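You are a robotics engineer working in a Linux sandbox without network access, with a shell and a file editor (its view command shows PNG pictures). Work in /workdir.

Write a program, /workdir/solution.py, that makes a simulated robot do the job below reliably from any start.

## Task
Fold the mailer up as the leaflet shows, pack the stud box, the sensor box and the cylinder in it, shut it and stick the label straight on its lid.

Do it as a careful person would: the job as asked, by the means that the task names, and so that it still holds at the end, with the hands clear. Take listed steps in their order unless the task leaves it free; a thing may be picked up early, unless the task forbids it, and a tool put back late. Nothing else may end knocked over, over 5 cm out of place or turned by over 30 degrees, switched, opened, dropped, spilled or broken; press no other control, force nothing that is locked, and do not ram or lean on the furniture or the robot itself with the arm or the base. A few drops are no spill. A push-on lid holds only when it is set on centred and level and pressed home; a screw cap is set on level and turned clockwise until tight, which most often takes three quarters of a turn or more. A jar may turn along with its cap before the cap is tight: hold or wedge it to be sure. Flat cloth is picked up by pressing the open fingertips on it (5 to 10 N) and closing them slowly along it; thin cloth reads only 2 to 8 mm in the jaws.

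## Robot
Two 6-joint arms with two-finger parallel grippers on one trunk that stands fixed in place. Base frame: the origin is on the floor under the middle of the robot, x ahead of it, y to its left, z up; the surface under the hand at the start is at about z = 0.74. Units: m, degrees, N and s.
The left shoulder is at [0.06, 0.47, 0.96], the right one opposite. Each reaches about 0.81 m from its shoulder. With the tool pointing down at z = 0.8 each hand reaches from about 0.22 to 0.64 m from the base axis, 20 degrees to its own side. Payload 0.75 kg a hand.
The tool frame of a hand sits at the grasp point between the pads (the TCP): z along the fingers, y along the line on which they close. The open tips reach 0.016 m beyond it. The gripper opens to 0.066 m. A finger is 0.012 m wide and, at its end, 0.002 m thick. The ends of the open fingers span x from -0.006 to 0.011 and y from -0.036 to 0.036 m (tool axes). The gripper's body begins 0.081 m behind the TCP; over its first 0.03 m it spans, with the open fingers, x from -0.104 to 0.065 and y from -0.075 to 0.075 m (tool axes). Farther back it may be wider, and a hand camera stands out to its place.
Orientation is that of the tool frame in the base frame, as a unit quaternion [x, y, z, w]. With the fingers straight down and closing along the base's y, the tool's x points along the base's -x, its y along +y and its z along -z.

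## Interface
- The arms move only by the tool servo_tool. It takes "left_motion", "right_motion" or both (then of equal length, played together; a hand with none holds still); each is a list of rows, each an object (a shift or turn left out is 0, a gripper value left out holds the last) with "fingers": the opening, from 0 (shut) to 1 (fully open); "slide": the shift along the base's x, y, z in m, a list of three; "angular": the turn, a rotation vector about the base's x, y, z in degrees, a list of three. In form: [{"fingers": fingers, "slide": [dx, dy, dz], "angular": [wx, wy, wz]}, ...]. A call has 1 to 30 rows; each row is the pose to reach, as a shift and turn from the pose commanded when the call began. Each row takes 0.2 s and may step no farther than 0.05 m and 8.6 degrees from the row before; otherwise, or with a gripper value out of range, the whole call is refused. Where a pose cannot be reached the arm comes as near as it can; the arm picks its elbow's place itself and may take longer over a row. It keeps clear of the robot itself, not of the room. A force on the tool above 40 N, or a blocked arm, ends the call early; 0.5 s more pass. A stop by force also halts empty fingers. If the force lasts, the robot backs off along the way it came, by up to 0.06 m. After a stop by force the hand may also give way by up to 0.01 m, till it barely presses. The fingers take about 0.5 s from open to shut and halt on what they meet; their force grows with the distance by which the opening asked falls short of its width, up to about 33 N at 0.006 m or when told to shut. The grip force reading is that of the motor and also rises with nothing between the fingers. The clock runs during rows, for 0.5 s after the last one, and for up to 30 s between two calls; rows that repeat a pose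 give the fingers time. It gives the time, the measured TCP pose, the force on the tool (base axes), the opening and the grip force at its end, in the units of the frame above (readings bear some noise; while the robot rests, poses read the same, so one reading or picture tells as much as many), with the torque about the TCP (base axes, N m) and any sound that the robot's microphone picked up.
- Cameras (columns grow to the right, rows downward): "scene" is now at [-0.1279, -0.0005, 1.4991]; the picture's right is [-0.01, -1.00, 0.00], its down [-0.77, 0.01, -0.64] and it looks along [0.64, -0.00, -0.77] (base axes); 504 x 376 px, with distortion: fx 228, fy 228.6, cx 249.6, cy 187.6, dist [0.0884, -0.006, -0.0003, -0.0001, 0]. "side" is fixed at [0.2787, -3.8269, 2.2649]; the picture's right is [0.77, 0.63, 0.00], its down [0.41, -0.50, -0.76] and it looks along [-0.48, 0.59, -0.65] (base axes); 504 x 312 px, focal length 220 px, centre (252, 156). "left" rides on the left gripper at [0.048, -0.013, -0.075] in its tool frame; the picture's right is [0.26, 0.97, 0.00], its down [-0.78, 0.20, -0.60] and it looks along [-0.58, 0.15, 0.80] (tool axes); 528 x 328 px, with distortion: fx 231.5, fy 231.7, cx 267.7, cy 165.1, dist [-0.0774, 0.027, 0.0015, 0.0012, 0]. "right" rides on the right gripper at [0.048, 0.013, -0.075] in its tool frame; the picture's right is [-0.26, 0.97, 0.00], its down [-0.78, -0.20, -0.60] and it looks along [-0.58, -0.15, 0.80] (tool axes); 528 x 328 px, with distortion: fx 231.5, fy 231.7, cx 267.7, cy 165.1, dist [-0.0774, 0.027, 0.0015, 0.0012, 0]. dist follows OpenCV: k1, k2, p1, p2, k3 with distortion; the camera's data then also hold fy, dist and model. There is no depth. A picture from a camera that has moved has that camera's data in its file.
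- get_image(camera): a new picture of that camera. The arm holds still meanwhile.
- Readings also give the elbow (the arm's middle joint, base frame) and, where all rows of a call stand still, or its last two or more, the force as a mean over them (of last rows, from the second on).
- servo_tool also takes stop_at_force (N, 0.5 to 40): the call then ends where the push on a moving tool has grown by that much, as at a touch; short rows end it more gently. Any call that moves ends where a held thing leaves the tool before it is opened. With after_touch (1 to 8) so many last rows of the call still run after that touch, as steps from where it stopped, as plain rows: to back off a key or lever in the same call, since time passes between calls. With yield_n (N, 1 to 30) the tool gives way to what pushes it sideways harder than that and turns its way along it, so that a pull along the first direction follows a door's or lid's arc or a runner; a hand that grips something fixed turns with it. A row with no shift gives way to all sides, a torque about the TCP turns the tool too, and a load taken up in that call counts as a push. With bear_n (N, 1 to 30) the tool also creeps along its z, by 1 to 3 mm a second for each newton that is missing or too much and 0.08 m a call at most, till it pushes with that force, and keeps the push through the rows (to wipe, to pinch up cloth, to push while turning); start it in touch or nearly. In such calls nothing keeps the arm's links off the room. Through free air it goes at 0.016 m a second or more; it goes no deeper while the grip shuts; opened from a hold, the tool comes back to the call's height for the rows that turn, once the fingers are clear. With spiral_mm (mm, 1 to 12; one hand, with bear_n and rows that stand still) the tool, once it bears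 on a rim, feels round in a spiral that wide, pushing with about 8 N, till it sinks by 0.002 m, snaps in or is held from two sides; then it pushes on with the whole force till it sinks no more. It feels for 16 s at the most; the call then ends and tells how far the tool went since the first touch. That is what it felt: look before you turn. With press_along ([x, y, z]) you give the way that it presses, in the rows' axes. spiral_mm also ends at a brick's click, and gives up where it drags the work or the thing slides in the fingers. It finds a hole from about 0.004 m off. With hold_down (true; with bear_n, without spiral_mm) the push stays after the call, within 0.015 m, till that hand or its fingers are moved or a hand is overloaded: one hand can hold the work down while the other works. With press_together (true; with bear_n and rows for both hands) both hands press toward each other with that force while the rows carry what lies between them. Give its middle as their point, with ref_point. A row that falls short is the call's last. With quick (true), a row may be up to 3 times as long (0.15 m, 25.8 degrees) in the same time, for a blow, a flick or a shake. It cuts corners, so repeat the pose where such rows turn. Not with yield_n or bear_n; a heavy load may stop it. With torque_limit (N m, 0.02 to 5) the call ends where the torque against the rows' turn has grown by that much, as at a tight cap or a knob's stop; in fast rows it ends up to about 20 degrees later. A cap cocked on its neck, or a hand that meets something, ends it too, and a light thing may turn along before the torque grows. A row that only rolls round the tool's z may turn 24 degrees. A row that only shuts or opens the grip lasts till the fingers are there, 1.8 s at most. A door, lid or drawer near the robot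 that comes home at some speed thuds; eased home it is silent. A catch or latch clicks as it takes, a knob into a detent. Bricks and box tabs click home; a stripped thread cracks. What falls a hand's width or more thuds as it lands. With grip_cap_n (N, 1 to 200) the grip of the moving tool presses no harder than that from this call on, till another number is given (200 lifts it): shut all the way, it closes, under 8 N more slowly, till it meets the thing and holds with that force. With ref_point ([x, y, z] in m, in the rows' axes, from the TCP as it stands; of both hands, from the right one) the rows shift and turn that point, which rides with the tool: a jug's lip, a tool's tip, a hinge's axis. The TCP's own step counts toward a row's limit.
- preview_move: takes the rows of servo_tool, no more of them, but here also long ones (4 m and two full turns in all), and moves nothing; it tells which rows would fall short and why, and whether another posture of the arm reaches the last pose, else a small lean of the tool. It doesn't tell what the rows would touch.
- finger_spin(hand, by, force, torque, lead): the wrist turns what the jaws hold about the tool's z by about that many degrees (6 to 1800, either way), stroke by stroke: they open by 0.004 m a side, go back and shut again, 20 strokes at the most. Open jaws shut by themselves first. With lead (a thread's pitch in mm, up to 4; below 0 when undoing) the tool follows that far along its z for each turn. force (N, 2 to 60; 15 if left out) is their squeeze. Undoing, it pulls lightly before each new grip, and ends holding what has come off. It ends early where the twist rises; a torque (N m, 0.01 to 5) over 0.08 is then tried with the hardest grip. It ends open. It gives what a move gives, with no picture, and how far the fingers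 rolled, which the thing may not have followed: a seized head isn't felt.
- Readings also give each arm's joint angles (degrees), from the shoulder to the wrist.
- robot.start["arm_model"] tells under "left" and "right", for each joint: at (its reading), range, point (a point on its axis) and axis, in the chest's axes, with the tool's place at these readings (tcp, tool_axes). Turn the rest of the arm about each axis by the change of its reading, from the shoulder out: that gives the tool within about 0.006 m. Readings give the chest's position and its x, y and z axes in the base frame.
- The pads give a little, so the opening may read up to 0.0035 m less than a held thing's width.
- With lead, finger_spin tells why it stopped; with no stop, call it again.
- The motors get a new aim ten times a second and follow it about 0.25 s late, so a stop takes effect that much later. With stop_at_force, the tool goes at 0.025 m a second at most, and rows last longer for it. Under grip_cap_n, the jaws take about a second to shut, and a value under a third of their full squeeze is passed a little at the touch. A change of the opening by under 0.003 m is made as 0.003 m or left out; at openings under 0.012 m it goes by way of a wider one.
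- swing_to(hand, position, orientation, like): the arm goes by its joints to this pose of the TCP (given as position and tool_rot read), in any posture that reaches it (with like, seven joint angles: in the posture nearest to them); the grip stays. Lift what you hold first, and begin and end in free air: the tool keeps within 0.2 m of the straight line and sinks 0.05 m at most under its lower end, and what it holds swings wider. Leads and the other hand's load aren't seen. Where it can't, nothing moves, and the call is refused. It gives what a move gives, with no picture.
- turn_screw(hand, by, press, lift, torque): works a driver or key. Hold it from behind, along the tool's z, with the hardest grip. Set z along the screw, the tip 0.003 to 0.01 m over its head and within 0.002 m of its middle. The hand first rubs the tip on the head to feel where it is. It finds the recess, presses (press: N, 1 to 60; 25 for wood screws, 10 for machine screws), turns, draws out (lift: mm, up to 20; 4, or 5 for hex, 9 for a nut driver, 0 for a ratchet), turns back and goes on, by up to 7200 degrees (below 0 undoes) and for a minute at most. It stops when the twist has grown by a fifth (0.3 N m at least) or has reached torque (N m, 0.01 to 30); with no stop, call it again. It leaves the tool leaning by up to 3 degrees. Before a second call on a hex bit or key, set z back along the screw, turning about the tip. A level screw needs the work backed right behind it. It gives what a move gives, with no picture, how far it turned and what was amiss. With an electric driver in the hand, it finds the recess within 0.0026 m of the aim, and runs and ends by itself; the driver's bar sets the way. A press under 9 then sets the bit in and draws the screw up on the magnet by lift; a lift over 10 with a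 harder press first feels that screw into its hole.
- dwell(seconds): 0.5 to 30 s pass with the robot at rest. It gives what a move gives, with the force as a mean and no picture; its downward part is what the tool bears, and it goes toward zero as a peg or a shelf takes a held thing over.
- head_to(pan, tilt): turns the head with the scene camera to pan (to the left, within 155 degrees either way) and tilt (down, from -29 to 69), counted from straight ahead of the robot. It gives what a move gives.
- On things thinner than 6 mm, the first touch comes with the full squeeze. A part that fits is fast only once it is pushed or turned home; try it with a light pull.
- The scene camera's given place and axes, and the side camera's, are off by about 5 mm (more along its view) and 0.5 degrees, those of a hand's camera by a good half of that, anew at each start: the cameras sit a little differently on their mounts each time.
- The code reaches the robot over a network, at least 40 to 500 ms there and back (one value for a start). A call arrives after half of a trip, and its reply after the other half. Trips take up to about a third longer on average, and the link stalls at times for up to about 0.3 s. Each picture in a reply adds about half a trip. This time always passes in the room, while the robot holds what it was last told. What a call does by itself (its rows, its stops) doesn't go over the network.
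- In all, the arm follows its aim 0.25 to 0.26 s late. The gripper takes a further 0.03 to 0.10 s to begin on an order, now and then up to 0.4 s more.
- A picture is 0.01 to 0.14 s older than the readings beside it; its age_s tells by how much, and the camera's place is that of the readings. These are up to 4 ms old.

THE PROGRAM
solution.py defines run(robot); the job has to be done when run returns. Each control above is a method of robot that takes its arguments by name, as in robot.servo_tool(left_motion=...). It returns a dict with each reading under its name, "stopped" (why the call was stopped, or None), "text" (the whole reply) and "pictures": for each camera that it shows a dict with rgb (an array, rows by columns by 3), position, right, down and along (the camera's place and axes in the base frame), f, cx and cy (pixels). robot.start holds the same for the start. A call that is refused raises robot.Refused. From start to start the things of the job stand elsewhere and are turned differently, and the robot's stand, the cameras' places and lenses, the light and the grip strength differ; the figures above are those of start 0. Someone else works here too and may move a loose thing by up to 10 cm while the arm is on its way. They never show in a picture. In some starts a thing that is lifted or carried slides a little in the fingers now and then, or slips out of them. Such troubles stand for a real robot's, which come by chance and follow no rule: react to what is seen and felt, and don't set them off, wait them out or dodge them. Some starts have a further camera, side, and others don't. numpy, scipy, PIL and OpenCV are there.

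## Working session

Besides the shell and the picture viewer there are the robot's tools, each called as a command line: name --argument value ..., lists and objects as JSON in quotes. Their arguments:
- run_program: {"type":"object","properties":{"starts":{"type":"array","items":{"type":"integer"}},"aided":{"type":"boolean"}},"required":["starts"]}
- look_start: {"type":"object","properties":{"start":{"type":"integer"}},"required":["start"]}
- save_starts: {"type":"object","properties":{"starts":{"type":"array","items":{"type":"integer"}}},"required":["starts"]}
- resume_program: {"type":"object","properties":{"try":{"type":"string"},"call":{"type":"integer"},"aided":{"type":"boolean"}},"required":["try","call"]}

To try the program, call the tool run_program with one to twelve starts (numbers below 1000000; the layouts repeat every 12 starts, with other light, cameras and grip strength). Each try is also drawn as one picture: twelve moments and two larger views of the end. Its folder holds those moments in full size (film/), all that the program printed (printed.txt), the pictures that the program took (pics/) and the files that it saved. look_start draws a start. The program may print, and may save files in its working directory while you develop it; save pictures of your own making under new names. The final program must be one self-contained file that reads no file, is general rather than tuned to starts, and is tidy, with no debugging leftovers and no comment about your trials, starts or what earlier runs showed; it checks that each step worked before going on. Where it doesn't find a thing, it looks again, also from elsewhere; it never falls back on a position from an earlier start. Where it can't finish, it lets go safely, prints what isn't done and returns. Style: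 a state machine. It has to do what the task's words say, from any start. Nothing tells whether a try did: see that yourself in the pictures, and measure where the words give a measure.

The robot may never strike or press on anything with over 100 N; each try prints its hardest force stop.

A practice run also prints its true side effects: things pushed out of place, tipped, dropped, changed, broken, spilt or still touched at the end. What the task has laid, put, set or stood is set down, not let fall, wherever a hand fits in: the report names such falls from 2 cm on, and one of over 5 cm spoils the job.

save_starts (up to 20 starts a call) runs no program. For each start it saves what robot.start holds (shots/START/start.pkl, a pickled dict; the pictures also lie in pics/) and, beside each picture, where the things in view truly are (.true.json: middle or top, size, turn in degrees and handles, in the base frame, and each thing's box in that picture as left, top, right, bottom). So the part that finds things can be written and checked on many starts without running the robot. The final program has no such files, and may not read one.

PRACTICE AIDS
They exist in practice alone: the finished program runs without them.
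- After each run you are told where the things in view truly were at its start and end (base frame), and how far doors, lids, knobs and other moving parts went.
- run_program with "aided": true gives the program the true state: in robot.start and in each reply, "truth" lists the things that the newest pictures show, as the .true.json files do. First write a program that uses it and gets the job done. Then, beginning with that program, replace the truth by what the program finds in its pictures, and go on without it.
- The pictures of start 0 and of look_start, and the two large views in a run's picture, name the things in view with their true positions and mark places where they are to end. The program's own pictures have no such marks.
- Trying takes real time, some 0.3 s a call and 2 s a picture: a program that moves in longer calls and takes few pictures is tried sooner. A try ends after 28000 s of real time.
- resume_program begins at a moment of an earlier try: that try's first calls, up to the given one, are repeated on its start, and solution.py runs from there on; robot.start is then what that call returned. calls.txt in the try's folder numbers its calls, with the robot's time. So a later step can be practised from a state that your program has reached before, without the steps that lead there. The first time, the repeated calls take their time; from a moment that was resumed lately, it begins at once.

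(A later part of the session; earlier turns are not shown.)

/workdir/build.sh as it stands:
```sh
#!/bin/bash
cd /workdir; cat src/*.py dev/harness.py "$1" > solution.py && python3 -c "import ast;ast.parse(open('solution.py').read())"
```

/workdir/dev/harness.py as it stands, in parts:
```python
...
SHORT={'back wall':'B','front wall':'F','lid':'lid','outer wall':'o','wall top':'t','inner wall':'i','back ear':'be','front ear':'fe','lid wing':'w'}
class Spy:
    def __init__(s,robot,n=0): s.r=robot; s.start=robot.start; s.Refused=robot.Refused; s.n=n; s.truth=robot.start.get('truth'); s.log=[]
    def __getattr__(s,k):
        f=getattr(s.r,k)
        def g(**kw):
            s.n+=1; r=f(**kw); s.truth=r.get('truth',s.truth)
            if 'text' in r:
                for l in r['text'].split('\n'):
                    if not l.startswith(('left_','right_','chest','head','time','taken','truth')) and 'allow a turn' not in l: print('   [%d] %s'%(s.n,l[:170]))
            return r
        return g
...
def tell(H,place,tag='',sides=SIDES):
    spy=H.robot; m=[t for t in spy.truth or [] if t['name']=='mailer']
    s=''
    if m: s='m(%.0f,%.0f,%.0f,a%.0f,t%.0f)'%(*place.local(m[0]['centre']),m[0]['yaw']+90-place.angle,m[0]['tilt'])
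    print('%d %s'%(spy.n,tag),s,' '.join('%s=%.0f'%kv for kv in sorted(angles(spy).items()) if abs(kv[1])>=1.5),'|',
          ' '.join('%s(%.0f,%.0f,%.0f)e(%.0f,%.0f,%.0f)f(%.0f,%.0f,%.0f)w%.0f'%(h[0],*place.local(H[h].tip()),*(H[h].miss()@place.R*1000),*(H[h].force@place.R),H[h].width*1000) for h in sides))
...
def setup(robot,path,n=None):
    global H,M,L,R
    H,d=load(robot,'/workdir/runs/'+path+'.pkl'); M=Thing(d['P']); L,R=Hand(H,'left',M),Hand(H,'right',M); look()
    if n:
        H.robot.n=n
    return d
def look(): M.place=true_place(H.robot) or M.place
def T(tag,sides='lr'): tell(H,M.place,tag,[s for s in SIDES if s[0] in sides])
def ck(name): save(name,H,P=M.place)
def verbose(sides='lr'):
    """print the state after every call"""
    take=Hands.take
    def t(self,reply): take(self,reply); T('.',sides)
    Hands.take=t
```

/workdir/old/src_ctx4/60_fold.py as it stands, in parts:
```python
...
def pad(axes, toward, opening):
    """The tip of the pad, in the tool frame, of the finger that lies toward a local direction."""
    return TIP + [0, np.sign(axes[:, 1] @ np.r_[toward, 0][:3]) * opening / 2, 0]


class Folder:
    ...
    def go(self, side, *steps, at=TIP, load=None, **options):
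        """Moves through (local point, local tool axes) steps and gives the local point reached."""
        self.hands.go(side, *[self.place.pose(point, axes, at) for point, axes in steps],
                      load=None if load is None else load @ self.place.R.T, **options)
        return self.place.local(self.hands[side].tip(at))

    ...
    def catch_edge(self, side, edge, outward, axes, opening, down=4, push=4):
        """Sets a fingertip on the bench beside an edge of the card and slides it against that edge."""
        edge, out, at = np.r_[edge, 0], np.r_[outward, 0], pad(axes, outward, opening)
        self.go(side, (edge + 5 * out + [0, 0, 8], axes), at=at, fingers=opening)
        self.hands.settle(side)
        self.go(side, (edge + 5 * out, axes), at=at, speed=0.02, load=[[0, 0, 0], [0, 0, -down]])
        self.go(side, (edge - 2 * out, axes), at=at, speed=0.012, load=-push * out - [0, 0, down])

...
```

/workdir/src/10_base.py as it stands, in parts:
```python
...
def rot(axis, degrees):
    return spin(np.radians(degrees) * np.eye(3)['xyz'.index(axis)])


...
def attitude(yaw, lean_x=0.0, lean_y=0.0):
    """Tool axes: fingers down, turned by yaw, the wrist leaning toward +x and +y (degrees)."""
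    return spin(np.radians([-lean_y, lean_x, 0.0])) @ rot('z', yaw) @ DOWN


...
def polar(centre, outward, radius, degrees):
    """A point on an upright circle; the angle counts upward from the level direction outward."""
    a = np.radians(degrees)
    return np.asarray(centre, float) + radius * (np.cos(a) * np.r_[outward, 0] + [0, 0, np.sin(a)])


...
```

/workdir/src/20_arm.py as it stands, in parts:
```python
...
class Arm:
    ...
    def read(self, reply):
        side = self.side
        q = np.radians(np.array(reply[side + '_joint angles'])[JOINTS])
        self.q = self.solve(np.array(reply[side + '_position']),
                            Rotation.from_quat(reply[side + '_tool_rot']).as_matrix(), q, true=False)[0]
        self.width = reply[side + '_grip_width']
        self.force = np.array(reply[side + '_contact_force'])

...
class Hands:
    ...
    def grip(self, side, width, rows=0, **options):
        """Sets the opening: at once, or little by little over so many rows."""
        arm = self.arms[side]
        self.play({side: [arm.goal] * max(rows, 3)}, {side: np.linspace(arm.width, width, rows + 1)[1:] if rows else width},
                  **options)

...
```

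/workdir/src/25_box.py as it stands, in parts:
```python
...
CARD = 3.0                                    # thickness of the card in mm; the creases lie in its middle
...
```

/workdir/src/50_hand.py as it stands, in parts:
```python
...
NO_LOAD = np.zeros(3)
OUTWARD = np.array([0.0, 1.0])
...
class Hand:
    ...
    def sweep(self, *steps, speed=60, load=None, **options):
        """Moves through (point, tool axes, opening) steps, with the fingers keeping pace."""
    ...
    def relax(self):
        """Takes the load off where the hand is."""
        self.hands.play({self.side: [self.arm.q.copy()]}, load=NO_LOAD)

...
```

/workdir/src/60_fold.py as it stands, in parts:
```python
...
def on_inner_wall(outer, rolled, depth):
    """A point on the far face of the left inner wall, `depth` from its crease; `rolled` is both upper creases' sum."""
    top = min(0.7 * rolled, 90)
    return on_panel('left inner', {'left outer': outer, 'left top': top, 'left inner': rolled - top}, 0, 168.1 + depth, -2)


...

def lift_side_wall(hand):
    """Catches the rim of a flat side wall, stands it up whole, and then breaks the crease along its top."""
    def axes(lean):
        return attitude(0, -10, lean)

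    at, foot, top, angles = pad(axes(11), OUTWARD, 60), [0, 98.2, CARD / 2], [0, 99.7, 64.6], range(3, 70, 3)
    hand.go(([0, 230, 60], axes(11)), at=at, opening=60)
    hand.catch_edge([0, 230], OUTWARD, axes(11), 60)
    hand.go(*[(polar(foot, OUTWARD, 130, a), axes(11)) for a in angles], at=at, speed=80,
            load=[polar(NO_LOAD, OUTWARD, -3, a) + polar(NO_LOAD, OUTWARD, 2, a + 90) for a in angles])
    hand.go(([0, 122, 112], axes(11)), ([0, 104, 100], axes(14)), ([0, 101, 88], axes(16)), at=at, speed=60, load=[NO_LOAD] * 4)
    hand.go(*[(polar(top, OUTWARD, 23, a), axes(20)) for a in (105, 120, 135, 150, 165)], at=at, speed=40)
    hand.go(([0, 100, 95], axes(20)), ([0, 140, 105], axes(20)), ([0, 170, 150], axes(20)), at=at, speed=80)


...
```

```bash
cd /workdir
python3 - <<'E'
s=open('/workdir/src/60_fold.py').read()
a=s.index("def lift_side_wall")
s=s[:a]+'''def lift_inner_wall(hand):
    """Catches the rim of a flat inner wall and bends it up, so that a finger can get behind it."""
    axes, crease, angles = attitude(0, 0, 11), [0, 165, CARD / 2], range(5, 71, 5)
    at = pad(axes, OUTWARD, 42)
    hand.go(([0, 230, 60], axes), at=at, opening=42)
    hand.catch_edge([0, 230], OUTWARD, axes, 42)
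    hand.go(*[(polar(crease, OUTWARD, 63, a), axes) for a in angles], at=at, speed=80,
            load=[polar(NO_LOAD, OUTWARD, -3, a) + polar(NO_LOAD, OUTWARD, 3, a + 90) for a in angles])
    hand.go((polar(crease, OUTWARD, 64, 50), axes), (polar(crease, OUTWARD, 85, 45), axes), at=at, load=[NO_LOAD] * 3)


def astride(lean):
    """Tool axes for a finger on either side of a side wall, with the wrist leaning outward and away from the lid."""
    return rot('y', -12) @ attitude(0, 0, lean)


def roll_side_wall(hand):
    """One finger pushes the inner wall up and over while the other backs the outer wall."""
    def rising(outer, rolled, opening, lean):
        return on_inner_wall(outer, rolled, 28) + astride(lean)[:, 1] * opening / 2, astride(lean), opening

    def rolling(rolled, depth):
        inner = on_inner_wall(90, rolled, depth)
        span = np.array([0, 100.2, min(36, inner[2])]) - inner
        return inner + span / 2, astride(np.degrees(np.arctan2(-span[2], span[1]))), np.linalg.norm(span)

    hand.go(([0, 240, 60], astride(50)), ([0, 235, 18], astride(50)), opening=0)
    hand.sweep(*[rising(*step) for step in ((0, 60, 0, 50), (15, 60, 0, 50), (30, 60, 0, 52), (45, 60, 10, 55),
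                                            (60, 60, 35, 55), (75, 60, 55, 55), (88, 62, 60, 55))])
    hand.sweep(*[rolling(*step) for step in ((70, 29), (80, 30), (90, 31), (105, 32), (120, 34), (135, 36), (148, 38))])


def squeeze_side_wall(hand):
    """Squeezes the double wall low down, which brings its tabs over their slots."""
    hand.sweep(([0, 82, 30], astride(0), 38), ([0, 82, 20], astride(0), 38), speed=30)
    hand.sweep(([0, 95, 20], astride(0), 0), speed=12)
'''
open('/workdir/src/60_fold.py','w').write(s)
E
cat > dev/e20.py <<'E'
def run(robot):
    setup(robot,'051_start2/ck_rears'); A=astride(0)
    lift_inner_wall(R); T('lifted'); look(); roll_side_wall(R); T('rolled'); squeeze_side_wall(R); T('sq'); ck('squeezed')
    for cap,f in ((8,22),(13,28)):
        R.grip(0,cap=cap); R.go(([0,95,8],A),speed=12,load=[0,0,-f]); T('wipe %d'%cap,'r'); print(H.reply['right_finger_force'])
        if H.clicks: break
        R.relax(); R.grip(16); R.go(([0,95,26],A),speed=40); T('up','r'); R.grip(0); T('pinch','r')
E
./build.sh dev/e20.py
```

```text
(no output)
```

resume_program --try "051_start2" --call 229 --aided true

```text
start 2: the program ran to its end; ended at 523 s after 23 calls; force stops 0; side effects: spares box right side is still touched; spares box right inner is still touched; spares box left side is still touched; spares box left inner is still touched; picture: runs/053_start2/film.png
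truly, at the start (base frame, m): mailer middle [0.291, 0.009, 0.741], turned -95.0 degrees; stud box middle [0.233, 0.347, 0.749], turned -79.0 degrees; mailer inside top [0.295, 0.008, 0.743], turned -95.0 degrees; sensor box middle [0.373, 0.317, 0.748], turned -90.0 degrees; cylinder middle [0.52, 0.319, 0.748], turned 50.0 degrees; label middle [0.449, -0.286, 0.815], turned -99.0 degrees; mailer back wall middle [0.379, 0.0, 0.741], turned to -0.0 degrees (shut 90.0, open 0.0); mailer right outer wall middle [0.279, -0.121, 0.741], turned to -0.0 degrees (shut 90.0, open 0.0); mailer front wall middle [0.204, 0.017, 0.741], turned to 0.0 degrees (shut 90.0, open 0.0); mailer right back ear middle [0.366, -0.119, 0.741], turned to 0.0 degrees (shut 90.0, open 0.0); mailer right wall top middle [0.276, -0.155, 0.741], turned to 0.0 degrees (shut 90.0, open 0.0); mailer right inner wall middle [0.272, -0.189, 0.741], turned to 0.0 degrees (shut 90.0, open 0.0); mailer left outer wall middle [0.303, 0.138, 0.741], turned to -0.0 degrees (shut 90.0, open 0.0); mailer lid middle [0.465, -0.008, 0.741], turned to -0.0 degrees (shut 90.0, open 0.0); mailer left back ear middle [0.389, 0.12, 0.741], turned to 0.0 degrees (shut 90.0, open 0.0); mailer left front ear middle [0.216, 0.136, 0.741], turned to -0.0 degrees (shut 90.0, open 0.0)
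truly, at the end (base frame, m): mailer middle [0.363, 0.106, 0.742], turned -89.0 degrees; stud box middle [0.233, 0.347, 0.749], turned -79.0 degrees; mailer inside top [0.367, 0.106, 0.743], turned -89.0 degrees; sensor box middle [0.373, 0.316, 0.748], turned -90.0 degrees; cylinder middle [0.52, 0.319, 0.748], turned 50.0 degrees; label middle [0.449, -0.286, 0.815], turned -99.0 degrees; mailer right inner wall middle [0.365, 0.014, 0.777], turned to 121.9 degrees (shut 90.0, open 0.0); mailer right outer wall middle [0.365, 0.008, 0.773], turned to 90.5 degrees (shut 90.0, open 0.0); mailer left wall top middle [0.361, 0.2, 0.805], turned to 82.1 degrees (shut 90.0, open 0.0); mailer left inner wall middle [0.361, 0.197, 0.774], turned to 98.3 degrees (shut 90.0, open 0.0); mailer left outer wall middle [0.361, 0.204, 0.773], turned to 90.3 degrees (shut 90.0, open 0.0); mailer right wall top middle [0.365, 0.011, 0.807], turned to 57.5 degrees (shut 90.0, open 0.0); mailer right front ear middle [0.334, 0.01, 0.772], turned to 89.9 degrees (shut 90.0, open 0.0); mailer left lid wing middle [0.462, 0.218, 0.837], turned to -0.4 degrees (shut 90.0, open 0.0); mailer back wall middle [0.419, 0.107, 0.773], turned to 90.0 degrees (shut 90.0, open 0.0); mailer front wall middle [0.307, 0.105, 0.773], turned to 90.7 degrees (shut 90.0, open 0.0)
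truly, parts that move: mailer back wall turns from 90 (shut) to 0 (open) degrees: -0 at the start, -0 to 90 on the way, 90 at the end; mailer right outer wall turns from 90 (shut) to 0 (open) degrees: -0 at the start, -0 to 90.5 on the way, 90.5 at the end; mailer front wall turns from 90 (shut) to 0 (open) degrees: 0 at the start, 0 to 90.7 on the way, 90.7 at the end; mailer right back ear turns from 90 (shut) to 0 (open) degrees: 0 at the start, 0 to 92.5 on the way, 89.9 at the end; mailer right wall top turns from 90 (shut) to 0 (open) degrees: 0 at the start, 0 to 61.1 on the way, 57.5 at the end; mailer right inner wall turns from 90 (shut) to 0 (open) degrees: 0 at the start, -0.1 to 133.8 on the way, 121.9 at the end; mailer left outer wall turns from 90 (shut) to 0 (open) degrees: -0 at the start, -0 to 90.4 on the way, 90.3 at the end; mailer lid turns from 90 (shut) to 0 (open) degrees: -0 at the start, -54.9 to -0 on the way, -54.9 at the end
235 lifted m(1,1,1,a0,t0) B=90 F=90 Li=99 Lo=90 Lt=82 Rbe=92 Ri=26 | l(1,94,36)e(-0,1,1)f(-0,3,12)w8 r(1,-204,66)e(1,1,1)f(4,4,-1)w42
238 rolled m(-1,0,1,a-1,t0) B=90 Li=99 Lo=90 Lt=82 Rbe=92 Rfe=90 Ri=134 Ro=90 Rt=11 Rw=-13 | l(0,94,36)e(-0,2,1)f(1,1,13)w8 r(7,-86,39)e(7,-1,5)f(-2,-8,4)w30
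240 sq m(1,3,1,a0,t0) B=90 Li=99 Lo=90 Lt=82 Rbe=90 Rfe=90 Ri=125 Ro=90 Rt=52 | l(1,96,36)e(1,4,1)f(-1,1,12)w8 r(7,-94,25)e(7,1,5)f(6,9,0)w9
checkpoint squeezed at call 240
242 wipe 8 m(0,2,1,a-1,t0) B=90 Li=99 Lo=90 Lt=82 Rbe=90 Rfe=90 Ri=120 Ro=90 Rt=60 | r(6,-94,24)e(6,1,16)f(-4,-6,35)w8
25.2
245 up m(0,2,1,a-1,t0) B=90 Li=99 Lo=90 Lt=82 Rbe=90 Rfe=90 Ri=121 Ro=90 Rt=49 | r(-0,-92,28)e(-0,3,2)f(-0,-1,-3)w16
246 pinch m(1,3,2,a0,t0) B=90 Li=98 Lo=90 Lt=82 Rbe=90 Rfe=90 Ri=122 Ro=90 Rt=57 | r(2,-94,30)e(2,1,4)f(1,-1,0)w8
248 wipe 13 m(1,2,1,a0,t0) B=90 Li=98 Lo=90 Lt=82 Rbe=90 Rfe=90 Ri=119 Ro=90 Rt=61 | r(1,-95,7)e(1,1,-1)f(2,2,20)w9
13.5
251 up m(1,2,2,a0,t0) F=91 Li=98 Lo=90 Lt=82 Rbe=90 Rfe=90 Ri=122 Ro=90 Rt=50 | r(-2,-93,25)e(-2,2,-1)f(-1,0,-4)w16
252 pinch m(2,3,2,a0,t0) B=90 Li=98 Lo=90 Lt=82 Rbe=90 Rfe=90 Ri=122 Ro=90 Rt=57 | r(0,-94,26)e(0,1,-0)f(2,2,0)w8
```

```bash
cd /workdir && cp src/60_fold.py old/60_fold_lean50.py && python3 - <<'E'
s=open('/workdir/src/60_fold.py').read()
a=s.index("def lift_inner_wall")
s=s[:a]+'''def astride(lean=0):
    """Tool axes for a finger on either side of a side wall, with the wrist leaning outward and away from the lid."""
    return rot('y', -12) @ attitude(0, 0, lean)


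def take_inner_wall(hand):
    """Catches the rim of a flat inner wall, stands the wall up between the fingers and pinches it."""
    axes, crease, angles = attitude(0, 0, 11), [0, 165, CARD / 2], range(5, 61, 5)
    at = pad(axes, OUTWARD, 42)
    hand.go(([0, 230, 60], axes), at=at, opening=42)
    hand.catch_edge([0, 230], OUTWARD, axes, 42)
    hand.go(*[(polar(crease, OUTWARD, 63, a), axes) for a in angles], at=at, speed=80,
            load=[polar(NO_LOAD, OUTWARD, -3, a) + polar(NO_LOAD, OUTWARD, 3, a + 90) for a in angles])
    hand.go(([0, 182, 52], axes), ([0, 172, 40], astride(5)), at=at, speed=50, load=[NO_LOAD] * 3)
    hand.sweep(([0, 166, 34], astride(), 0), speed=20)


def crease_side_wall(hand):
    """Stands the side up by the pinched inner wall, then clamps the top strip and bends the crease under it."""
    foot = np.array([0, 98.2, CARD / 2])
    hand.go(*[(polar(foot, OUTWARD, 68.5, a) + [0, 0, 32], astride()) for a in range(10, 91, 10)], speed=70)
    hand.go(([0, 94, 100], astride()), ([0, 94, 63], astride()), opening=14, speed=60)
    hand.sweep(([0, 98, 63], astride(), 0), speed=10)
    hand.go(*[(polar(foot, OUTWARD, 63, a), astride(-5)) for a in (80, 70, 60, 50, 40, 30, 22)], speed=50)
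    hand.go(([0, 150, 50], astride()), ([0, 145, 135], astride()), opening=40)


def roll_side_wall(hand):
    """One finger pushes the inner wall up and over while the other backs the outer wall."""
    def touch(outer, rolled, depth, lean, opening=None):
        axes, inner = astride(lean), on_inner_wall(outer, rolled, depth)
        opening = (100.2 - inner[1]) / axes[1, 1] if opening is None else opening
        return inner + axes[:, 1] * opening / 2, axes, opening

    point, axes, _ = touch(45, 50, 24, 30, 20)
    hand.go((point + [0, 35, 60], axes), (point + [0, 35, 0], axes), opening=20)
    hand.sweep(*[touch(*step) for step in ((45, 50, 24, 30, 20), (60, 54, 24, 30, 30), (75, 58, 24, 30, 45), (88, 64, 24, 30, 50),
                                           (90, 76, 26, 30, 46), (90, 90, 29, 28), (90, 105, 32, 22), (90, 120, 34, 14),
                                           (90, 135, 37, 7), (90, 148, 42, 0))])


def squeeze_side_wall(hand):
    """Squeezes the double wall low down, which brings its tabs over their slots."""
    hand.sweep(([0, 83, 17], astride(), 36), speed=30)
    hand.sweep(([0, 95, 17], astride(), 0), speed=12)
'''
open('/workdir/src/60_fold.py','w').write(s)
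E
cat > dev/e20.py <<'E'
def run(robot):
    setup(robot,'051_start2/ck_rears'); A=astride(0); verbose('r')
    take_inner_wall(R); crease_side_wall(R); look(); ck('creased'); roll_side_wall(R); squeeze_side_wall(R); ck('squeezed')
    R.grip(0,cap=7); print(H.reply['right_finger_force']); R.go(([0,95,7],A),speed=12,load=[0,0,-16]);  print(H.reply['right_finger_force'])
    R.grip(30); R.relax(); R.go(([0,95,100],A)); ck('box')
E
./build.sh dev/e20.py
```

```text
(no output)
```

resume_program --try "051_start2" --call 229 --aided true

```text
start 2: the program crashed; ended at 520 s after 22 calls; force stops 1, the hardest at 40 N; side effects: spares box left side is still touched; spares box left inner is still touched; picture: runs/054_start2/film.png
truly, at the start (base frame, m): mailer middle [0.291, 0.009, 0.741], turned -95.0 degrees; stud box middle [0.233, 0.347, 0.749], turned -79.0 degrees; mailer inside top [0.295, 0.008, 0.743], turned -95.0 degrees; sensor box middle [0.373, 0.317, 0.748], turned -90.0 degrees; cylinder middle [0.52, 0.319, 0.748], turned 50.0 degrees; label middle [0.449, -0.286, 0.815], turned -99.0 degrees; mailer back wall middle [0.379, 0.0, 0.741], turned to -0.0 degrees (shut 90.0, open 0.0); mailer right outer wall middle [0.279, -0.121, 0.741], turned to -0.0 degrees (shut 90.0, open 0.0); mailer front wall middle [0.204, 0.017, 0.741], turned to 0.0 degrees (shut 90.0, open 0.0); mailer right back ear middle [0.366, -0.119, 0.741], turned to 0.0 degrees (shut 90.0, open 0.0); mailer right wall top middle [0.276, -0.155, 0.741], turned to 0.0 degrees (shut 90.0, open 0.0); mailer right inner wall middle [0.272, -0.189, 0.741], turned to 0.0 degrees (shut 90.0, open 0.0); mailer left outer wall middle [0.303, 0.138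, 0.741], turned to -0.0 degrees (shut 90.0, open 0.0); mailer lid middle [0.465, -0.008, 0.741], turned to -0.0 degrees (shut 90.0, open 0.0); mailer left back ear middle [0.389, 0.12, 0.741], turned to 0.0 degrees (shut 90.0, open 0.0); mailer left front ear middle [0.216, 0.136, 0.741], turned to -0.0 degrees (shut 90.0, open 0.0)
truly, at the end (base frame, m): mailer middle [0.361, 0.103, 0.741], turned -89.0 degrees; stud box middle [0.233, 0.347, 0.749], turned -79.0 degrees; mailer inside top [0.365, 0.103, 0.743], turned -89.0 degrees; sensor box middle [0.373, 0.316, 0.748], turned -90.0 degrees; cylinder middle [0.52, 0.319, 0.748], turned 50.0 degrees; label middle [0.449, -0.286, 0.815], turned -99.0 degrees; mailer left wall top middle [0.36, 0.198, 0.805], turned to 81.8 degrees (shut 90.0, open 0.0); mailer left inner wall middle [0.36, 0.195, 0.774], turned to 98.6 degrees (shut 90.0, open 0.0); mailer left outer wall middle [0.36, 0.201, 0.773], turned to 90.2 degrees (shut 90.0, open 0.0); mailer right front ear middle [0.331, 0.007, 0.771], turned to 88.5 degrees (shut 90.0, open 0.0); mailer right back ear middle [0.392, 0.009, 0.771], turned to 90.3 degrees (shut 90.0, open 0.0); mailer right outer wall middle [0.362, -0.027, 0.742], turned to 0.0 degrees (shut 90.0, open 0.0); mailer right wall top middle [0.362, -0.062, 0.742], turned to 0.7 degrees (shut 90.0, open 0.0); mailer right inner wall middle [0.362, -0.081, 0.768], turned to 59.1 degrees (shut 90.0, open 0.0); mailer left lid wing middle [0.459, 0.214, 0.838], turned to -0.4 degrees (shut 90.0, open 0.0); mailer back wall middle [0.416, 0.104, 0.773], turned to 91.1 degrees (shut 90.0, open 0.0)
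truly, parts that move: mailer back wall turns from 90 (shut) to 0 (open) degrees: -0 at the start, -0 to 91.1 on the way, 91.1 at the end; mailer right outer wall turns from 90 (shut) to 0 (open) degrees: -0 at the start, -0.2 to -0 on the way, 0 at the end; mailer front wall turns from 90 (shut) to 0 (open) degrees: 0 at the start, 0 to 90.5 on the way, 89.7 at the end; mailer right back ear turns from 90 (shut) to 0 (open) degrees: 0 at the start, 0 to 94.2 on the way, 90.3 at the end; mailer right wall top turns from 90 (shut) to 0 (open) degrees: 0 at the start, -0.3 to 12.6 on the way, 0.7 at the end; mailer right inner wall turns from 90 (shut) to 0 (open) degrees: 0 at the start, -0.1 to 114.9 on the way, 59.1 at the end; mailer left outer wall turns from 90 (shut) to 0 (open) degrees: -0 at the start, -0 to 90.2 on the way, 90.2 at the end; mailer lid turns from 90 (shut) to 0 (open) degrees: -0 at the start, -0 to -0 on the way, -0 at the end
0) B=90 Li=99 Lo=90 Lt=82 Rbe=92 Rfe=88 Ri=60 | r(-1,-157,24)e(-1,-0,-1)f(1,2,2)w0
244 . m(0,1,1,a-1,t0) B=90 F=90 Li=99 Lo=90 Lt=82 Rbe=92 Rfe=88 Ri=59 Rw=-13 | r(-1,-143,136)e(-1,2,1)f(-1,-1,-2)w40
checkpoint creased at call 244
245 . m(0,0,1,a0,t0) B=90 F=90 Li=99 Lo=90 Lt=82 Rfe=88 Ri=59 | r(0,-187,72)e(-1,0,0)f(0,1,2)w20
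246 . m(0,0,1,a0,t0) B=90 F=90 Li=99 Lo=90 Lt=82 Rbe=92 Rfe=90 Ri=59 | r(-1,-83,30)e(-1,1,-0)f(-4,-8,0)w32
247 . m(0,0,1,a0,t0) B=90 F=90 Li=99 Lo=90 Lt=82 Rbe=92 Rfe=91 Ri=59 | r(-1,-81,19)e(-1,2,2)f(-2,-3,2)w35
248 . m(0,0,2,a0,t0) B=89 F=90 Li=99 Lo=90 Lt=82 Rbe=94 Rfe=94 Ri=59 | r(-1,-93,16)e(-1,2,-1)f(5,10,0)w2
checkpoint squeezed at call 248
249 . m(0,0,2,a0,t0) F=90 Li=99 Lo=90 Lt=82 Rbe=94 Rfe=94 Ri=59 | r(-1,-94,16)e(-1,1,-1)f(3,8,0)w3
8.7
250 . m(0,0,1,a0,t0) B=91 Li=98 Lo=90 Lt=82 Rbe=90 Rfe=90 Ri=59 | r(-1,-97,5)e(-1,-2,-2)f(-0,2,18)w3
6.6
   [251] stops so far: 1, the hardest at 40 N
   [251] stopped in row 1 (right hand): the force on the tool passed its limit at 40 N (the readings are from after the stop); the commanded pose is now the measured one
251 . m(0,0,1,a1,t0) B=91 Li=99 Lo=90 Lt=82 Rbe=90 Rfe=88 Ri=59 | r(1,-99,6)e(1,-4,-1)f(1,3,4)w25
Traceback (most recent call last):
  File "solution.py", line 899, in run
    R.grip(30); R.relax(); R.go(([0,95,100],A)); ck('box')
    ~~~~~~^^^^
  File "solution.py", line 725, in grip
    self.hands.grip(self.side, opening * MM, rows, grip_cap_n=cap)
    ~~~~~~~~~~~~~~~^^^^^^^^^^^^^^^^^^^^^^^^^^^^^^^^^^^^^^^^^^^^^^^
  File "solution.py", line 354, in grip
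    self.play({side: [arm.goal] * max(rows, 3)}, {side: np.linspace(arm.width, width, rows + 1)[1:] if rows else width},
    ~~~~~~~~~^^^^^^^^^^^^^^^^^^^^^^^^^^^^^^^^^^^^^^^^^^^^^^^^^^^^^^^^^^^^^^^^^^^^^^^^^^^^^^^^^^^^^^^^^^^^^^^^^^^^^^^^^^^
  File "solution.py", line 279, in play
    aims = aims[self.send(aims, **options):]
                ~~~~~~~~~^^^^^^^^^^^^^^^^^
  File "solution.py", line 310, in send
    raise Trouble('a move was cut short (%s)' % stopped)
<run_path>.Trouble: a move was cut short (stopped in row 1 (right hand): the force on the tool passed its limit at 40 N (the readings are from after the stop); the commanded pose is now the measured one)
```

```bash
cd /workdir && head -16 runs/054_start2/printed.txt | sed 's/B=.*Lt=82//'
```

```text
230 . m(0,0,1,a0,t0)  Rbe=92 | r(1,-209,64)e(1,1,-0)f(-3,-4,1)w42
231 . m(0,0,1,a0,t0)  Rbe=92 | r(1,-214,13)e(1,1,1)f(1,1,2)w42
232 . m(0,0,1,a0,t0)  Rbe=92 | r(-0,-215,10)e(-0,-1,-2)f(2,2,-2)w42
233 . m(0,0,1,a0,t0)  Rbe=92 | r(-0,-213,14)e(-0,1,2)f(2,2,-2)w42
234 . m(0,0,1,a0,t0)  Rbe=92 | r(1,-215,11)e(1,-1,-1)f(-0,-0,2)w42
235 . m(0,0,1,a0,t0)  Rbe=92 | r(-0,-214,4)e(-0,0,1)f(-2,-1,14)w42
236 . m(0,0,1,a0,t0)  Rbe=92 | r(-0,-211,5)e(-0,-3,1)f(-6,-14,11)w43
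237 . m(0,1,1,a0,t0)  Rbe=92 Rfe=88 Ri=54 Rt=13 | r(1,-174,63)e(1,2,3)f(-2,-8,4)w42
238 . m(0,1,2,a0,t0) Li=99 Lo=90 Lt=82 Rbe=92 Rfe=88 Ri=102 Rw=-13 | r(0,-138,66)e(1,13,24)f(-5,-0,21)w41
239 . m(0,1,2,a0,t0)  Rbe=92 Rfe=88 Ri=115 | r(1,-146,59)e(1,20,25)f(-4,3,17)w0
240 . m(0,1,1,a0,t0)  Rbe=92 Rfe=88 Rw=-13 | r(-2,-96,101)e(-2,2,-1)f(-3,-7,-1)w0
241 . m(0,1,1,a0,t0) Li=99 Lo=90 Lt=82 Rbe=92 Rfe=88 Ri=60 Rw=-13 | r(-2,-92,64)e(-2,2,1)f(2,1,2)w14
242 . m(0,1,1,a0,t0) Li=99 Lo=90 Lt=82 Rbe=92 Rfe=88 Ri=60 Rw=-13 | r(-1,-97,61)e(-1,1,-2)f(4,8,-2)w0
243 . m(0,1,1,a-1,t0)  Rbe=92 Rfe=88 Ri=60 | r(-1,-157,24)e(-1,-0,-1)f(1,2,2)w0
244 . m(0,1,1,a-1,t0)  Rbe=92 Rfe=88 Ri=59 Rw=-13 | r(-1,-143,136)e(-1,2,1)f(-1,-1,-2)w40
checkpoint creased at call 244
```

```bash
cd /workdir && python3 - <<'E'
s=open('/workdir/src/60_fold.py').read()
s=s.replace("range(5, 61, 5)","range(5, 76, 5)")
s=s.replace('''    hand.go(([0, 182, 52], axes), ([0, 172, 40], astride(5)), at=at, speed=50, load=[NO_LOAD] * 3)
''','''    hand.go(*[(polar(crease, OUTWARD, r, a), axes) for r, a in ((64, 55), (78, 45), (72, 15))], at=at, load=[NO_LOAD] * 4)
    hand.go(*[(polar(crease, OUTWARD, 63, a) - [0, 0, 16], astride(8)) for a in range(30, 81, 10)], at=at, speed=70)
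''')
open('/workdir/src/60_fold.py','w').write(s)
s=open('/workdir/dev/harness.py').read()
s=s.replace("if abs(kv[1])>=1.5)","if abs(kv[1])>=1.5 and kv[0] not in MUTE)").replace("class Spy:","MUTE=[]\nclass Spy:")
open('/workdir/dev/harness.py','w').write(s)
E
sed -i "s/verbose('r')/verbose('r'); MUTE.extend('B F Li Lo Lt Lfe Lbe Rbe Rfe lid Rw'.split())/; s/R.grip(30); R.relax();/R.relax(); R.grip(30);/" dev/e20.py; ./build.sh dev/e20.py
```

```text
(no output)
```

resume_program --try "051_start2" --call 229 --aided true

```text
start 2: the program ran to its end; ended at 527 s after 24 calls; force stops 0; side effects: spares box left side is still touched; spares box left inner is still touched; picture: runs/055_start2/film.png
truly, at the start (base frame, m): mailer middle [0.291, 0.009, 0.741], turned -95.0 degrees; stud box middle [0.233, 0.347, 0.749], turned -79.0 degrees; mailer inside top [0.295, 0.008, 0.743], turned -95.0 degrees; sensor box middle [0.373, 0.317, 0.748], turned -90.0 degrees; cylinder middle [0.52, 0.319, 0.748], turned 50.0 degrees; label middle [0.449, -0.286, 0.815], turned -99.0 degrees; mailer back wall middle [0.379, 0.0, 0.741], turned to -0.0 degrees (shut 90.0, open 0.0); mailer right outer wall middle [0.279, -0.121, 0.741], turned to -0.0 degrees (shut 90.0, open 0.0); mailer front wall middle [0.204, 0.017, 0.741], turned to 0.0 degrees (shut 90.0, open 0.0); mailer right back ear middle [0.366, -0.119, 0.741], turned to 0.0 degrees (shut 90.0, open 0.0); mailer right wall top middle [0.276, -0.155, 0.741], turned to 0.0 degrees (shut 90.0, open 0.0); mailer right inner wall middle [0.272, -0.189, 0.741], turned to 0.0 degrees (shut 90.0, open 0.0); mailer left outer wall middle [0.303, 0.138, 0.741], turned to -0.0 degrees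 (shut 90.0, open 0.0); mailer lid middle [0.465, -0.008, 0.741], turned to -0.0 degrees (shut 90.0, open 0.0); mailer left back ear middle [0.389, 0.12, 0.741], turned to 0.0 degrees (shut 90.0, open 0.0); mailer left front ear middle [0.216, 0.136, 0.741], turned to -0.0 degrees (shut 90.0, open 0.0)
truly, at the end (base frame, m): mailer middle [0.361, 0.103, 0.741], turned -89.0 degrees; stud box middle [0.233, 0.347, 0.749], turned -79.0 degrees; mailer inside top [0.365, 0.103, 0.743], turned -89.0 degrees; sensor box middle [0.373, 0.316, 0.748], turned -90.0 degrees; cylinder middle [0.52, 0.319, 0.748], turned 50.0 degrees; label middle [0.449, -0.286, 0.815], turned -99.0 degrees; mailer left wall top middle [0.36, 0.198, 0.805], turned to 81.8 degrees (shut 90.0, open 0.0); mailer left inner wall middle [0.36, 0.195, 0.774], turned to 98.6 degrees (shut 90.0, open 0.0); mailer left outer wall middle [0.359, 0.201, 0.773], turned to 90.2 degrees (shut 90.0, open 0.0); mailer left back ear middle [0.39, 0.198, 0.771], turned to 89.7 degrees (shut 90.0, open 0.0); mailer right back ear middle [0.392, 0.009, 0.771], turned to 90.4 degrees (shut 90.0, open 0.0); mailer right front ear middle [0.331, 0.007, 0.771], turned to 88.5 degrees (shut 90.0, open 0.0); mailer left lid wing middle [0.459, 0.214, 0.837], turned to -0.4 degrees (shut 90.0, open 0.0); mailer right lid wing middle [0.465, -0.005, 0.833], turned to -13.0 degrees (shut 90.0, open 0.0); mailer back wall middle [0.416, 0.104, 0.773], turned to 91.1 degrees (shut 90.0, open 0.0); mailer front wall middle [0.305, 0.102, 0.773], turned to 91.2 degrees (shut 90.0, open 0.0)
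truly, parts that move: mailer back wall turns from 90 (shut) to 0 (open) degrees: -0 at the start, -0 to 91.2 on the way, 91.1 at the end; mailer right outer wall turns from 90 (shut) to 0 (open) degrees: -0 at the start, -0 to 0.2 on the way, 0.1 at the end; mailer front wall turns from 90 (shut) to 0 (open) degrees: 0 at the start, 0 to 91.2 on the way, 91.2 at the end; mailer right back ear turns from 90 (shut) to 0 (open) degrees: 0 at the start, 0 to 94.3 on the way, 90.4 at the end; mailer right wall top turns from 90 (shut) to 0 (open) degrees: 0 at the start, -1.6 to 0.2 on the way, -1.4 at the end; mailer right inner wall turns from 90 (shut) to 0 (open) degrees: 0 at the start, -0.1 to 15.3 on the way, 14 at the end; mailer left outer wall turns from 90 (shut) to 0 (open) degrees: -0 at the start, -0 to 90.2 on the way, 90.2 at the end; mailer lid turns from 90 (shut) to 0 (open) degrees: -0 at the start, -54.8 to -0 on the way, -54.8 at the end
230 . m(0,0,1,a0,t0)  | r(0,-209,64)e(1,1,-0)f(-4,-4,1)w42
231 . m(0,0,1,a0,t0)  | r(1,-214,13)e(1,1,1)f(1,1,2)w42
232 . m(0,0,1,a0,t0)  | r(-1,-215,10)e(-1,-0,-2)f(4,4,-4)w42
233 . m(0,0,1,a0,t0)  | r(-1,-215,12)e(-1,-1,0)f(-1,-1,-3)w42
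234 . m(0,0,1,a0,t0)  | r(2,-214,4)e(2,1,0)f(-2,-3,8)w42
235 . m(0,0,1,a0,t0)  | r(1,-211,4)e(2,-3,0)f(-4,-13,8)w43
236 . m(0,1,1,a0,t0) Ri=15 Rt=-2 | r(-3,-156,67)e(-3,4,1)f(-4,-6,1)w42
237 . m(0,1,1,a0,t0) Ri=15 Rt=-2 | r(1,-213,26)e(1,1,2)f(1,2,2)w42
238 . m(0,1,1,a0,t0) Ri=14 Rt=-2 | r(-1,-154,53)e(-0,1,2)f(-4,-5,1)w42
239 . m(0,1,1,a0,t0) Ri=14 Rt=-2 | r(1,-165,35)e(1,1,1)f(-4,-5,1)w0
240 . m(0,1,1,a0,t0)  | r(-1,-97,102)e(-1,1,0)f(-3,-7,-1)w0
241 . m(0,1,1,a0,t0) Rt=-2 | r(0,-93,64)e(0,1,1)f(1,-0,1)w14
242 . m(0,1,1,a0,t0) Rt=-2 | r(1,-97,63)e(1,1,-0)f(4,8,-2)w0
243 . m(0,1,1,a0,t0) Ri=14 Rt=-2 | r(1,-157,25)e(1,0,-0)f(1,2,2)w0
244 . m(0,1,1,a0,t0)  | r(1,-144,136)e(1,1,1)f(-1,-1,-3)w40
checkpoint creased at call 244
245 . m(0,0,1,a0,t0) Ri=14 Rt=-2 | r(2,-187,73)e(1,1,1)f(2,0,2)w20
246 . m(0,0,1,a0,t0) Rt=-2 | r(1,-83,31)e(1,1,1)f(-4,-8,-0)w32
247 . m(0,0,1,a0,t0) Rt=-2 | r(1,-82,18)e(1,1,1)f(-4,-7,2)w35
248 . m(-0,-1,1,a0,t0) Rt=-2 | r(1,-93,17)e(1,2,0)f(4,9,-1)w2
checkpoint squeezed at call 248
249 . m(-0,-1,2,a0,t0) Rt=-2 | r(1,-94,17)e(1,1,0)f(3,7,0)w3
8.5
250 . m(-0,-1,1,a-1,t0) Ri=14 | r(2,-97,6)e(2,-2,-1)f(-1,-2,15)w3
5.9
251 . m(-0,-1,1,a-1,t0) Ri=14 | r(2,-97,6)e(0,-0,0)f(-3,-4,5)w3
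252 . m(1,-0,1,a0,t0) Ri=14 | r(4,-99,6)e(2,-2,0)f(-1,-1,6)w29
253 . m(1,-0,1,a0,t0)  | r(-0,-95,99)e(-0,-0,-0)f(-1,-0,-4)w30
checkpoint box at call 253
```

```bash
cd /workdir && python3 - <<'E'
s=open('/workdir/src/60_fold.py').read()
s=s.replace("polar(NO_LOAD, OUTWARD, -3, a) + polar(NO_LOAD, OUTWARD, 3, a + 90)","polar(NO_LOAD, OUTWARD, np.interp(a, [25, 45], [-6, -3]), a) + polar(NO_LOAD, OUTWARD, 3, a + 90)")
open('/workdir/src/60_fold.py','w').write(s)
E
sed -i "s/take_inner_wall(R); crease/take_inner_wall(R)\n    if R.opening()<1: R.shift([0,0,40]); take_inner_wall(R)\n    if R.opening()<1: return\n    ck('taken'); crease/" dev/e20.py; ./build.sh dev/e20.py
```

```text
(no output)
```

resume_program --try "051_start2" --call 229 --aided true

```text
start 2: the program ran to its end; ended at 549 s after 35 calls; force stops 0; side effects: spares box left side is still touched; spares box left inner is still touched; picture: runs/056_start2/film.png
truly, at the start (base frame, m): mailer middle [0.291, 0.009, 0.741], turned -95.0 degrees; stud box middle [0.233, 0.347, 0.749], turned -79.0 degrees; mailer inside top [0.295, 0.008, 0.743], turned -95.0 degrees; sensor box middle [0.373, 0.317, 0.748], turned -90.0 degrees; cylinder middle [0.52, 0.319, 0.748], turned 50.0 degrees; label middle [0.449, -0.286, 0.815], turned -99.0 degrees; mailer back wall middle [0.379, 0.0, 0.741], turned to -0.0 degrees (shut 90.0, open 0.0); mailer right outer wall middle [0.279, -0.121, 0.741], turned to -0.0 degrees (shut 90.0, open 0.0); mailer front wall middle [0.204, 0.017, 0.741], turned to 0.0 degrees (shut 90.0, open 0.0); mailer right back ear middle [0.366, -0.119, 0.741], turned to 0.0 degrees (shut 90.0, open 0.0); mailer right wall top middle [0.276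, -0.155, 0.741], turned to 0.0 degrees (shut 90.0, open 0.0); mailer right inner wall middle [0.272, -0.189, 0.741], turned to 0.0 degrees (shut 90.0, open 0.0); mailer left outer wall middle [0.303, 0.138, 0.741], turned to -0.0 degrees (shut 90.0, open 0.0); mailer lid middle [0.465, -0.008, 0.741], turned to -0.0 degrees (shut 90.0, open 0.0); mailer left back ear middle [0.389, 0.12, 0.741], turned to 0.0 degrees (shut 90.0, open 0.0); mailer left front ear middle [0.216, 0.136, 0.741], turned to -0.0 degrees (shut 90.0, open 0.0)
truly, at the end (base frame, m): mailer middle [0.364, 0.107, 0.742], turned -89.0 degrees; stud box middle [0.233, 0.347, 0.749], turned -79.0 degrees; mailer inside top [0.368, 0.108, 0.743], turned -89.0 degrees; sensor box middle [0.373, 0.316, 0.748], turned -90.0 degrees; cylinder middle [0.52, 0.319, 0.748], turned 50.0 degrees; label middle [0.449, -0.286, 0.815], turned -99.0 degrees; mailer left wall top middle [0.362, 0.203, 0.805], turned to 81.6 degrees (shut 90.0, open 0.0); mailer left inner wall middle [0.362, 0.199, 0.775], turned to 98.8 degrees (shut 90.0, open 0.0); mailer left outer wall middle [0.362, 0.206, 0.773], turned to 89.7 degrees (shut 90.0, open 0.0); mailer left back ear middle [0.394, 0.203, 0.772], turned to 89.5 degrees (shut 90.0, open 0.0); mailer right inner wall middle [0.366, -0.001, 0.808], turned to 78.6 degrees (shut 90.0, open 0.0); mailer right wall top middle [0.367, -0.03, 0.795], turned to 30.7 degrees (shut 90.0, open 0.0); mailer right outer wall middle [0.366, -0.01, 0.767], turned to 51.7 degrees (shut 90.0, open 0.0); mailer left lid wing middle [0.463, 0.22, 0.837], turned to -0.3 degrees (shut 90.0, open 0.0); mailer right lid wing middle [0.47, 0.0, 0.834], turned to -13.0 degrees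 (shut 90.0, open 0.0); mailer back wall middle [0.421, 0.109, 0.773], turned to 89.8 degrees (shut 90.0, open 0.0)
truly, parts that move: mailer back wall turns from 90 (shut) to 0 (open) degrees: -0 at the start, -0 to 89.8 on the way, 89.8 at the end; mailer right outer wall turns from 90 (shut) to 0 (open) degrees: -0 at the start, -0.1 to 90.5 on the way, 51.7 at the end; mailer front wall turns from 90 (shut) to 0 (open) degrees: 0 at the start, 0 to 90.5 on the way, 90.4 at the end; mailer right back ear turns from 90 (shut) to 0 (open) degrees: 0 at the start, 0 to 92.5 on the way, 89.4 at the end; mailer right wall top turns from 90 (shut) to 0 (open) degrees: 0 at the start, -4 to 59.6 on the way, 30.7 at the end; mailer right inner wall turns from 90 (shut) to 0 (open) degrees: 0 at the start, -0.1 to 136.5 on the way, 78.6 at the end; mailer left outer wall turns from 90 (shut) to 0 (open) degrees: -0 at the start, -0 to 90.4 on the way, 89.7 at the end; mailer lid turns from 90 (shut) to 0 (open) degrees: -0 at the start, -0 to -0 on the way, -0 at the end
2,-2)w42
233 . m(0,0,1,a0,t0)  | r(-0,-213,14)e(-0,1,2)f(2,2,-2)w42
234 . m(0,0,1,a0,t0)  | r(1,-215,11)e(1,-1,-1)f(-0,-0,2)w42
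235 . m(0,0,1,a0,t0)  | r(-1,-214,4)e(-0,0,0)f(-1,-1,16)w42
236 . m(0,0,1,a0,t0)  | r(-0,-211,5)e(-0,-3,1)f(-6,-14,10)w43
237 . m(0,2,1,a-1,t0) Ri=16 Rt=-2 | r(-5,-156,66)e(-5,5,-0)f(-3,-4,1)w42
238 . m(0,2,1,a-1,t0) Ri=16 Rt=-2 | r(-2,-214,25)e(-2,-0,0)f(1,1,2)w42
239 . m(6,9,1,a0,t0) Ri=76 | r(9,-155,65)e(9,0,15)f(-1,-8,21)w43
240 . m(6,8,1,a0,t0) Ri=100 | r(9,-152,63)e(9,14,29)f(-2,-1,20)w0
241 . m(5,8,1,a0,t0) Ri=52 | r(9,-151,104)e(-0,1,1)f(0,-1,-4)w0
242 . m(5,7,1,a0,t0) Ri=52 | r(-1,-208,62)e(-1,1,-1)f(4,5,-2)w42
243 . m(5,7,1,a0,t0) Ri=25 Rt=-3 | r(-0,-215,12)e(-0,-0,-0)f(1,1,3)w42
244 . m(4,7,1,a0,t0) Ri=14 Rt=-4 | r(-0,-215,4)e(-0,-1,0)f(-5,-9,8)w42
245 . m(4,7,1,a0,t0) Ri=18 Rt=-3 | r(-1,-205,4)e(-1,2,0)f(-3,-7,4)w42
246 . m(4,6,1,a0,t0) Ri=70 Ro=4 Rt=5 | r(-5,-156,66)e(-5,4,-0)f(-3,-5,0)w42
247 . m(4,6,1,a0,t0) Ri=42 | r(1,-213,26)e(1,1,2)f(1,0,2)w42
248 . m(4,6,1,a0,t0) Ri=71 Ro=2 Rt=5 | r(-1,-155,51)e(-0,-0,0)f(-3,-5,1)w42
249 . m(4,6,1,a0,t0) Ri=88 Rt=3 | r(0,-164,41)e(0,2,7)f(-5,-8,8)w2
checkpoint taken at call 249
250 . m(4,6,1,a0,t0) Ri=4 Ro=90 Rt=-3 | r(1,-94,112)e(1,4,10)f(-4,-6,8)w2
251 . m(4,6,1,a0,t0) Ri=70 Ro=58 Rt=13 | r(-1,-94,86)e(-1,0,23)f(-7,-13,28)w20
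252 . m(4,6,1,a0,t0) Ri=70 Ro=58 Rt=11 | r(-1,-94,87)e(-1,4,24)f(-4,-2,16)w20
253 . m(4,6,2,a0,t0) Ri=111 | r(-1,-147,45)e(-1,10,20)f(-7,-0,27)w5
254 . m(4,6,1,a0,t0) Ri=57 | r(-1,-143,137)e(-1,2,2)f(-0,-1,-3)w40
checkpoint creased at call 254
255 . m(0,0,1,a0,t0) Ri=57 Ro=25 | r(1,-188,72)e(0,-0,-0)f(2,1,2)w20
   [256] stopped in row 20 (right hand): the held thing left the tool; the commanded pose is now the measured one
256 . m(0,0,1,a0,t0) Ri=136 Ro=90 Rt=9 | r(7,-86,34)e(7,-2,4)f(2,3,3)w32
257 . m(0,0,2,a0,t0) Ri=136 Ro=90 Rt=9 | r(7,-86,34)e(7,-2,4)f(1,-3,-0)w32
258 . m(2,1,1,a0,t0) Ri=133 Ro=90 Rt=8 | r(8,-81,35)e(8,2,18)f(-4,-10,6)w36
259 . m(2,3,2,a0,t0) Ri=128 Ro=90 Rt=44 | r(8,-93,33)e(8,2,16)f(3,1,-3)w11
checkpoint squeezed at call 259
260 . m(2,3,1,a0,t0) Ri=124 Ro=90 Rt=51 | r(8,-93,34)e(8,2,17)f(5,5,1)w11
8.4
261 . m(1,2,1,a0,t0) Ri=122 Ro=90 Rt=57 | r(5,-94,15)e(5,1,8)f(3,5,10)w10
6.1
262 . m(2,1,3,a1,t1) Ri=120 Ro=90 Rt=60 | r(6,-96,15)e(1,-2,0)f(-1,-1,-5)w9
263 . m(1,-0,2,a1,t0) Ri=116 Ro=89 Rt=44 | r(8,-92,25)e(3,2,11)f(1,3,-3)w30
264 . m(-0,-1,2,a0,t0) Ri=79 Ro=52 Rt=31 | r(3,-89,112)e(3,6,12)f(-1,-1,-3)w30
checkpoint box at call 264
```

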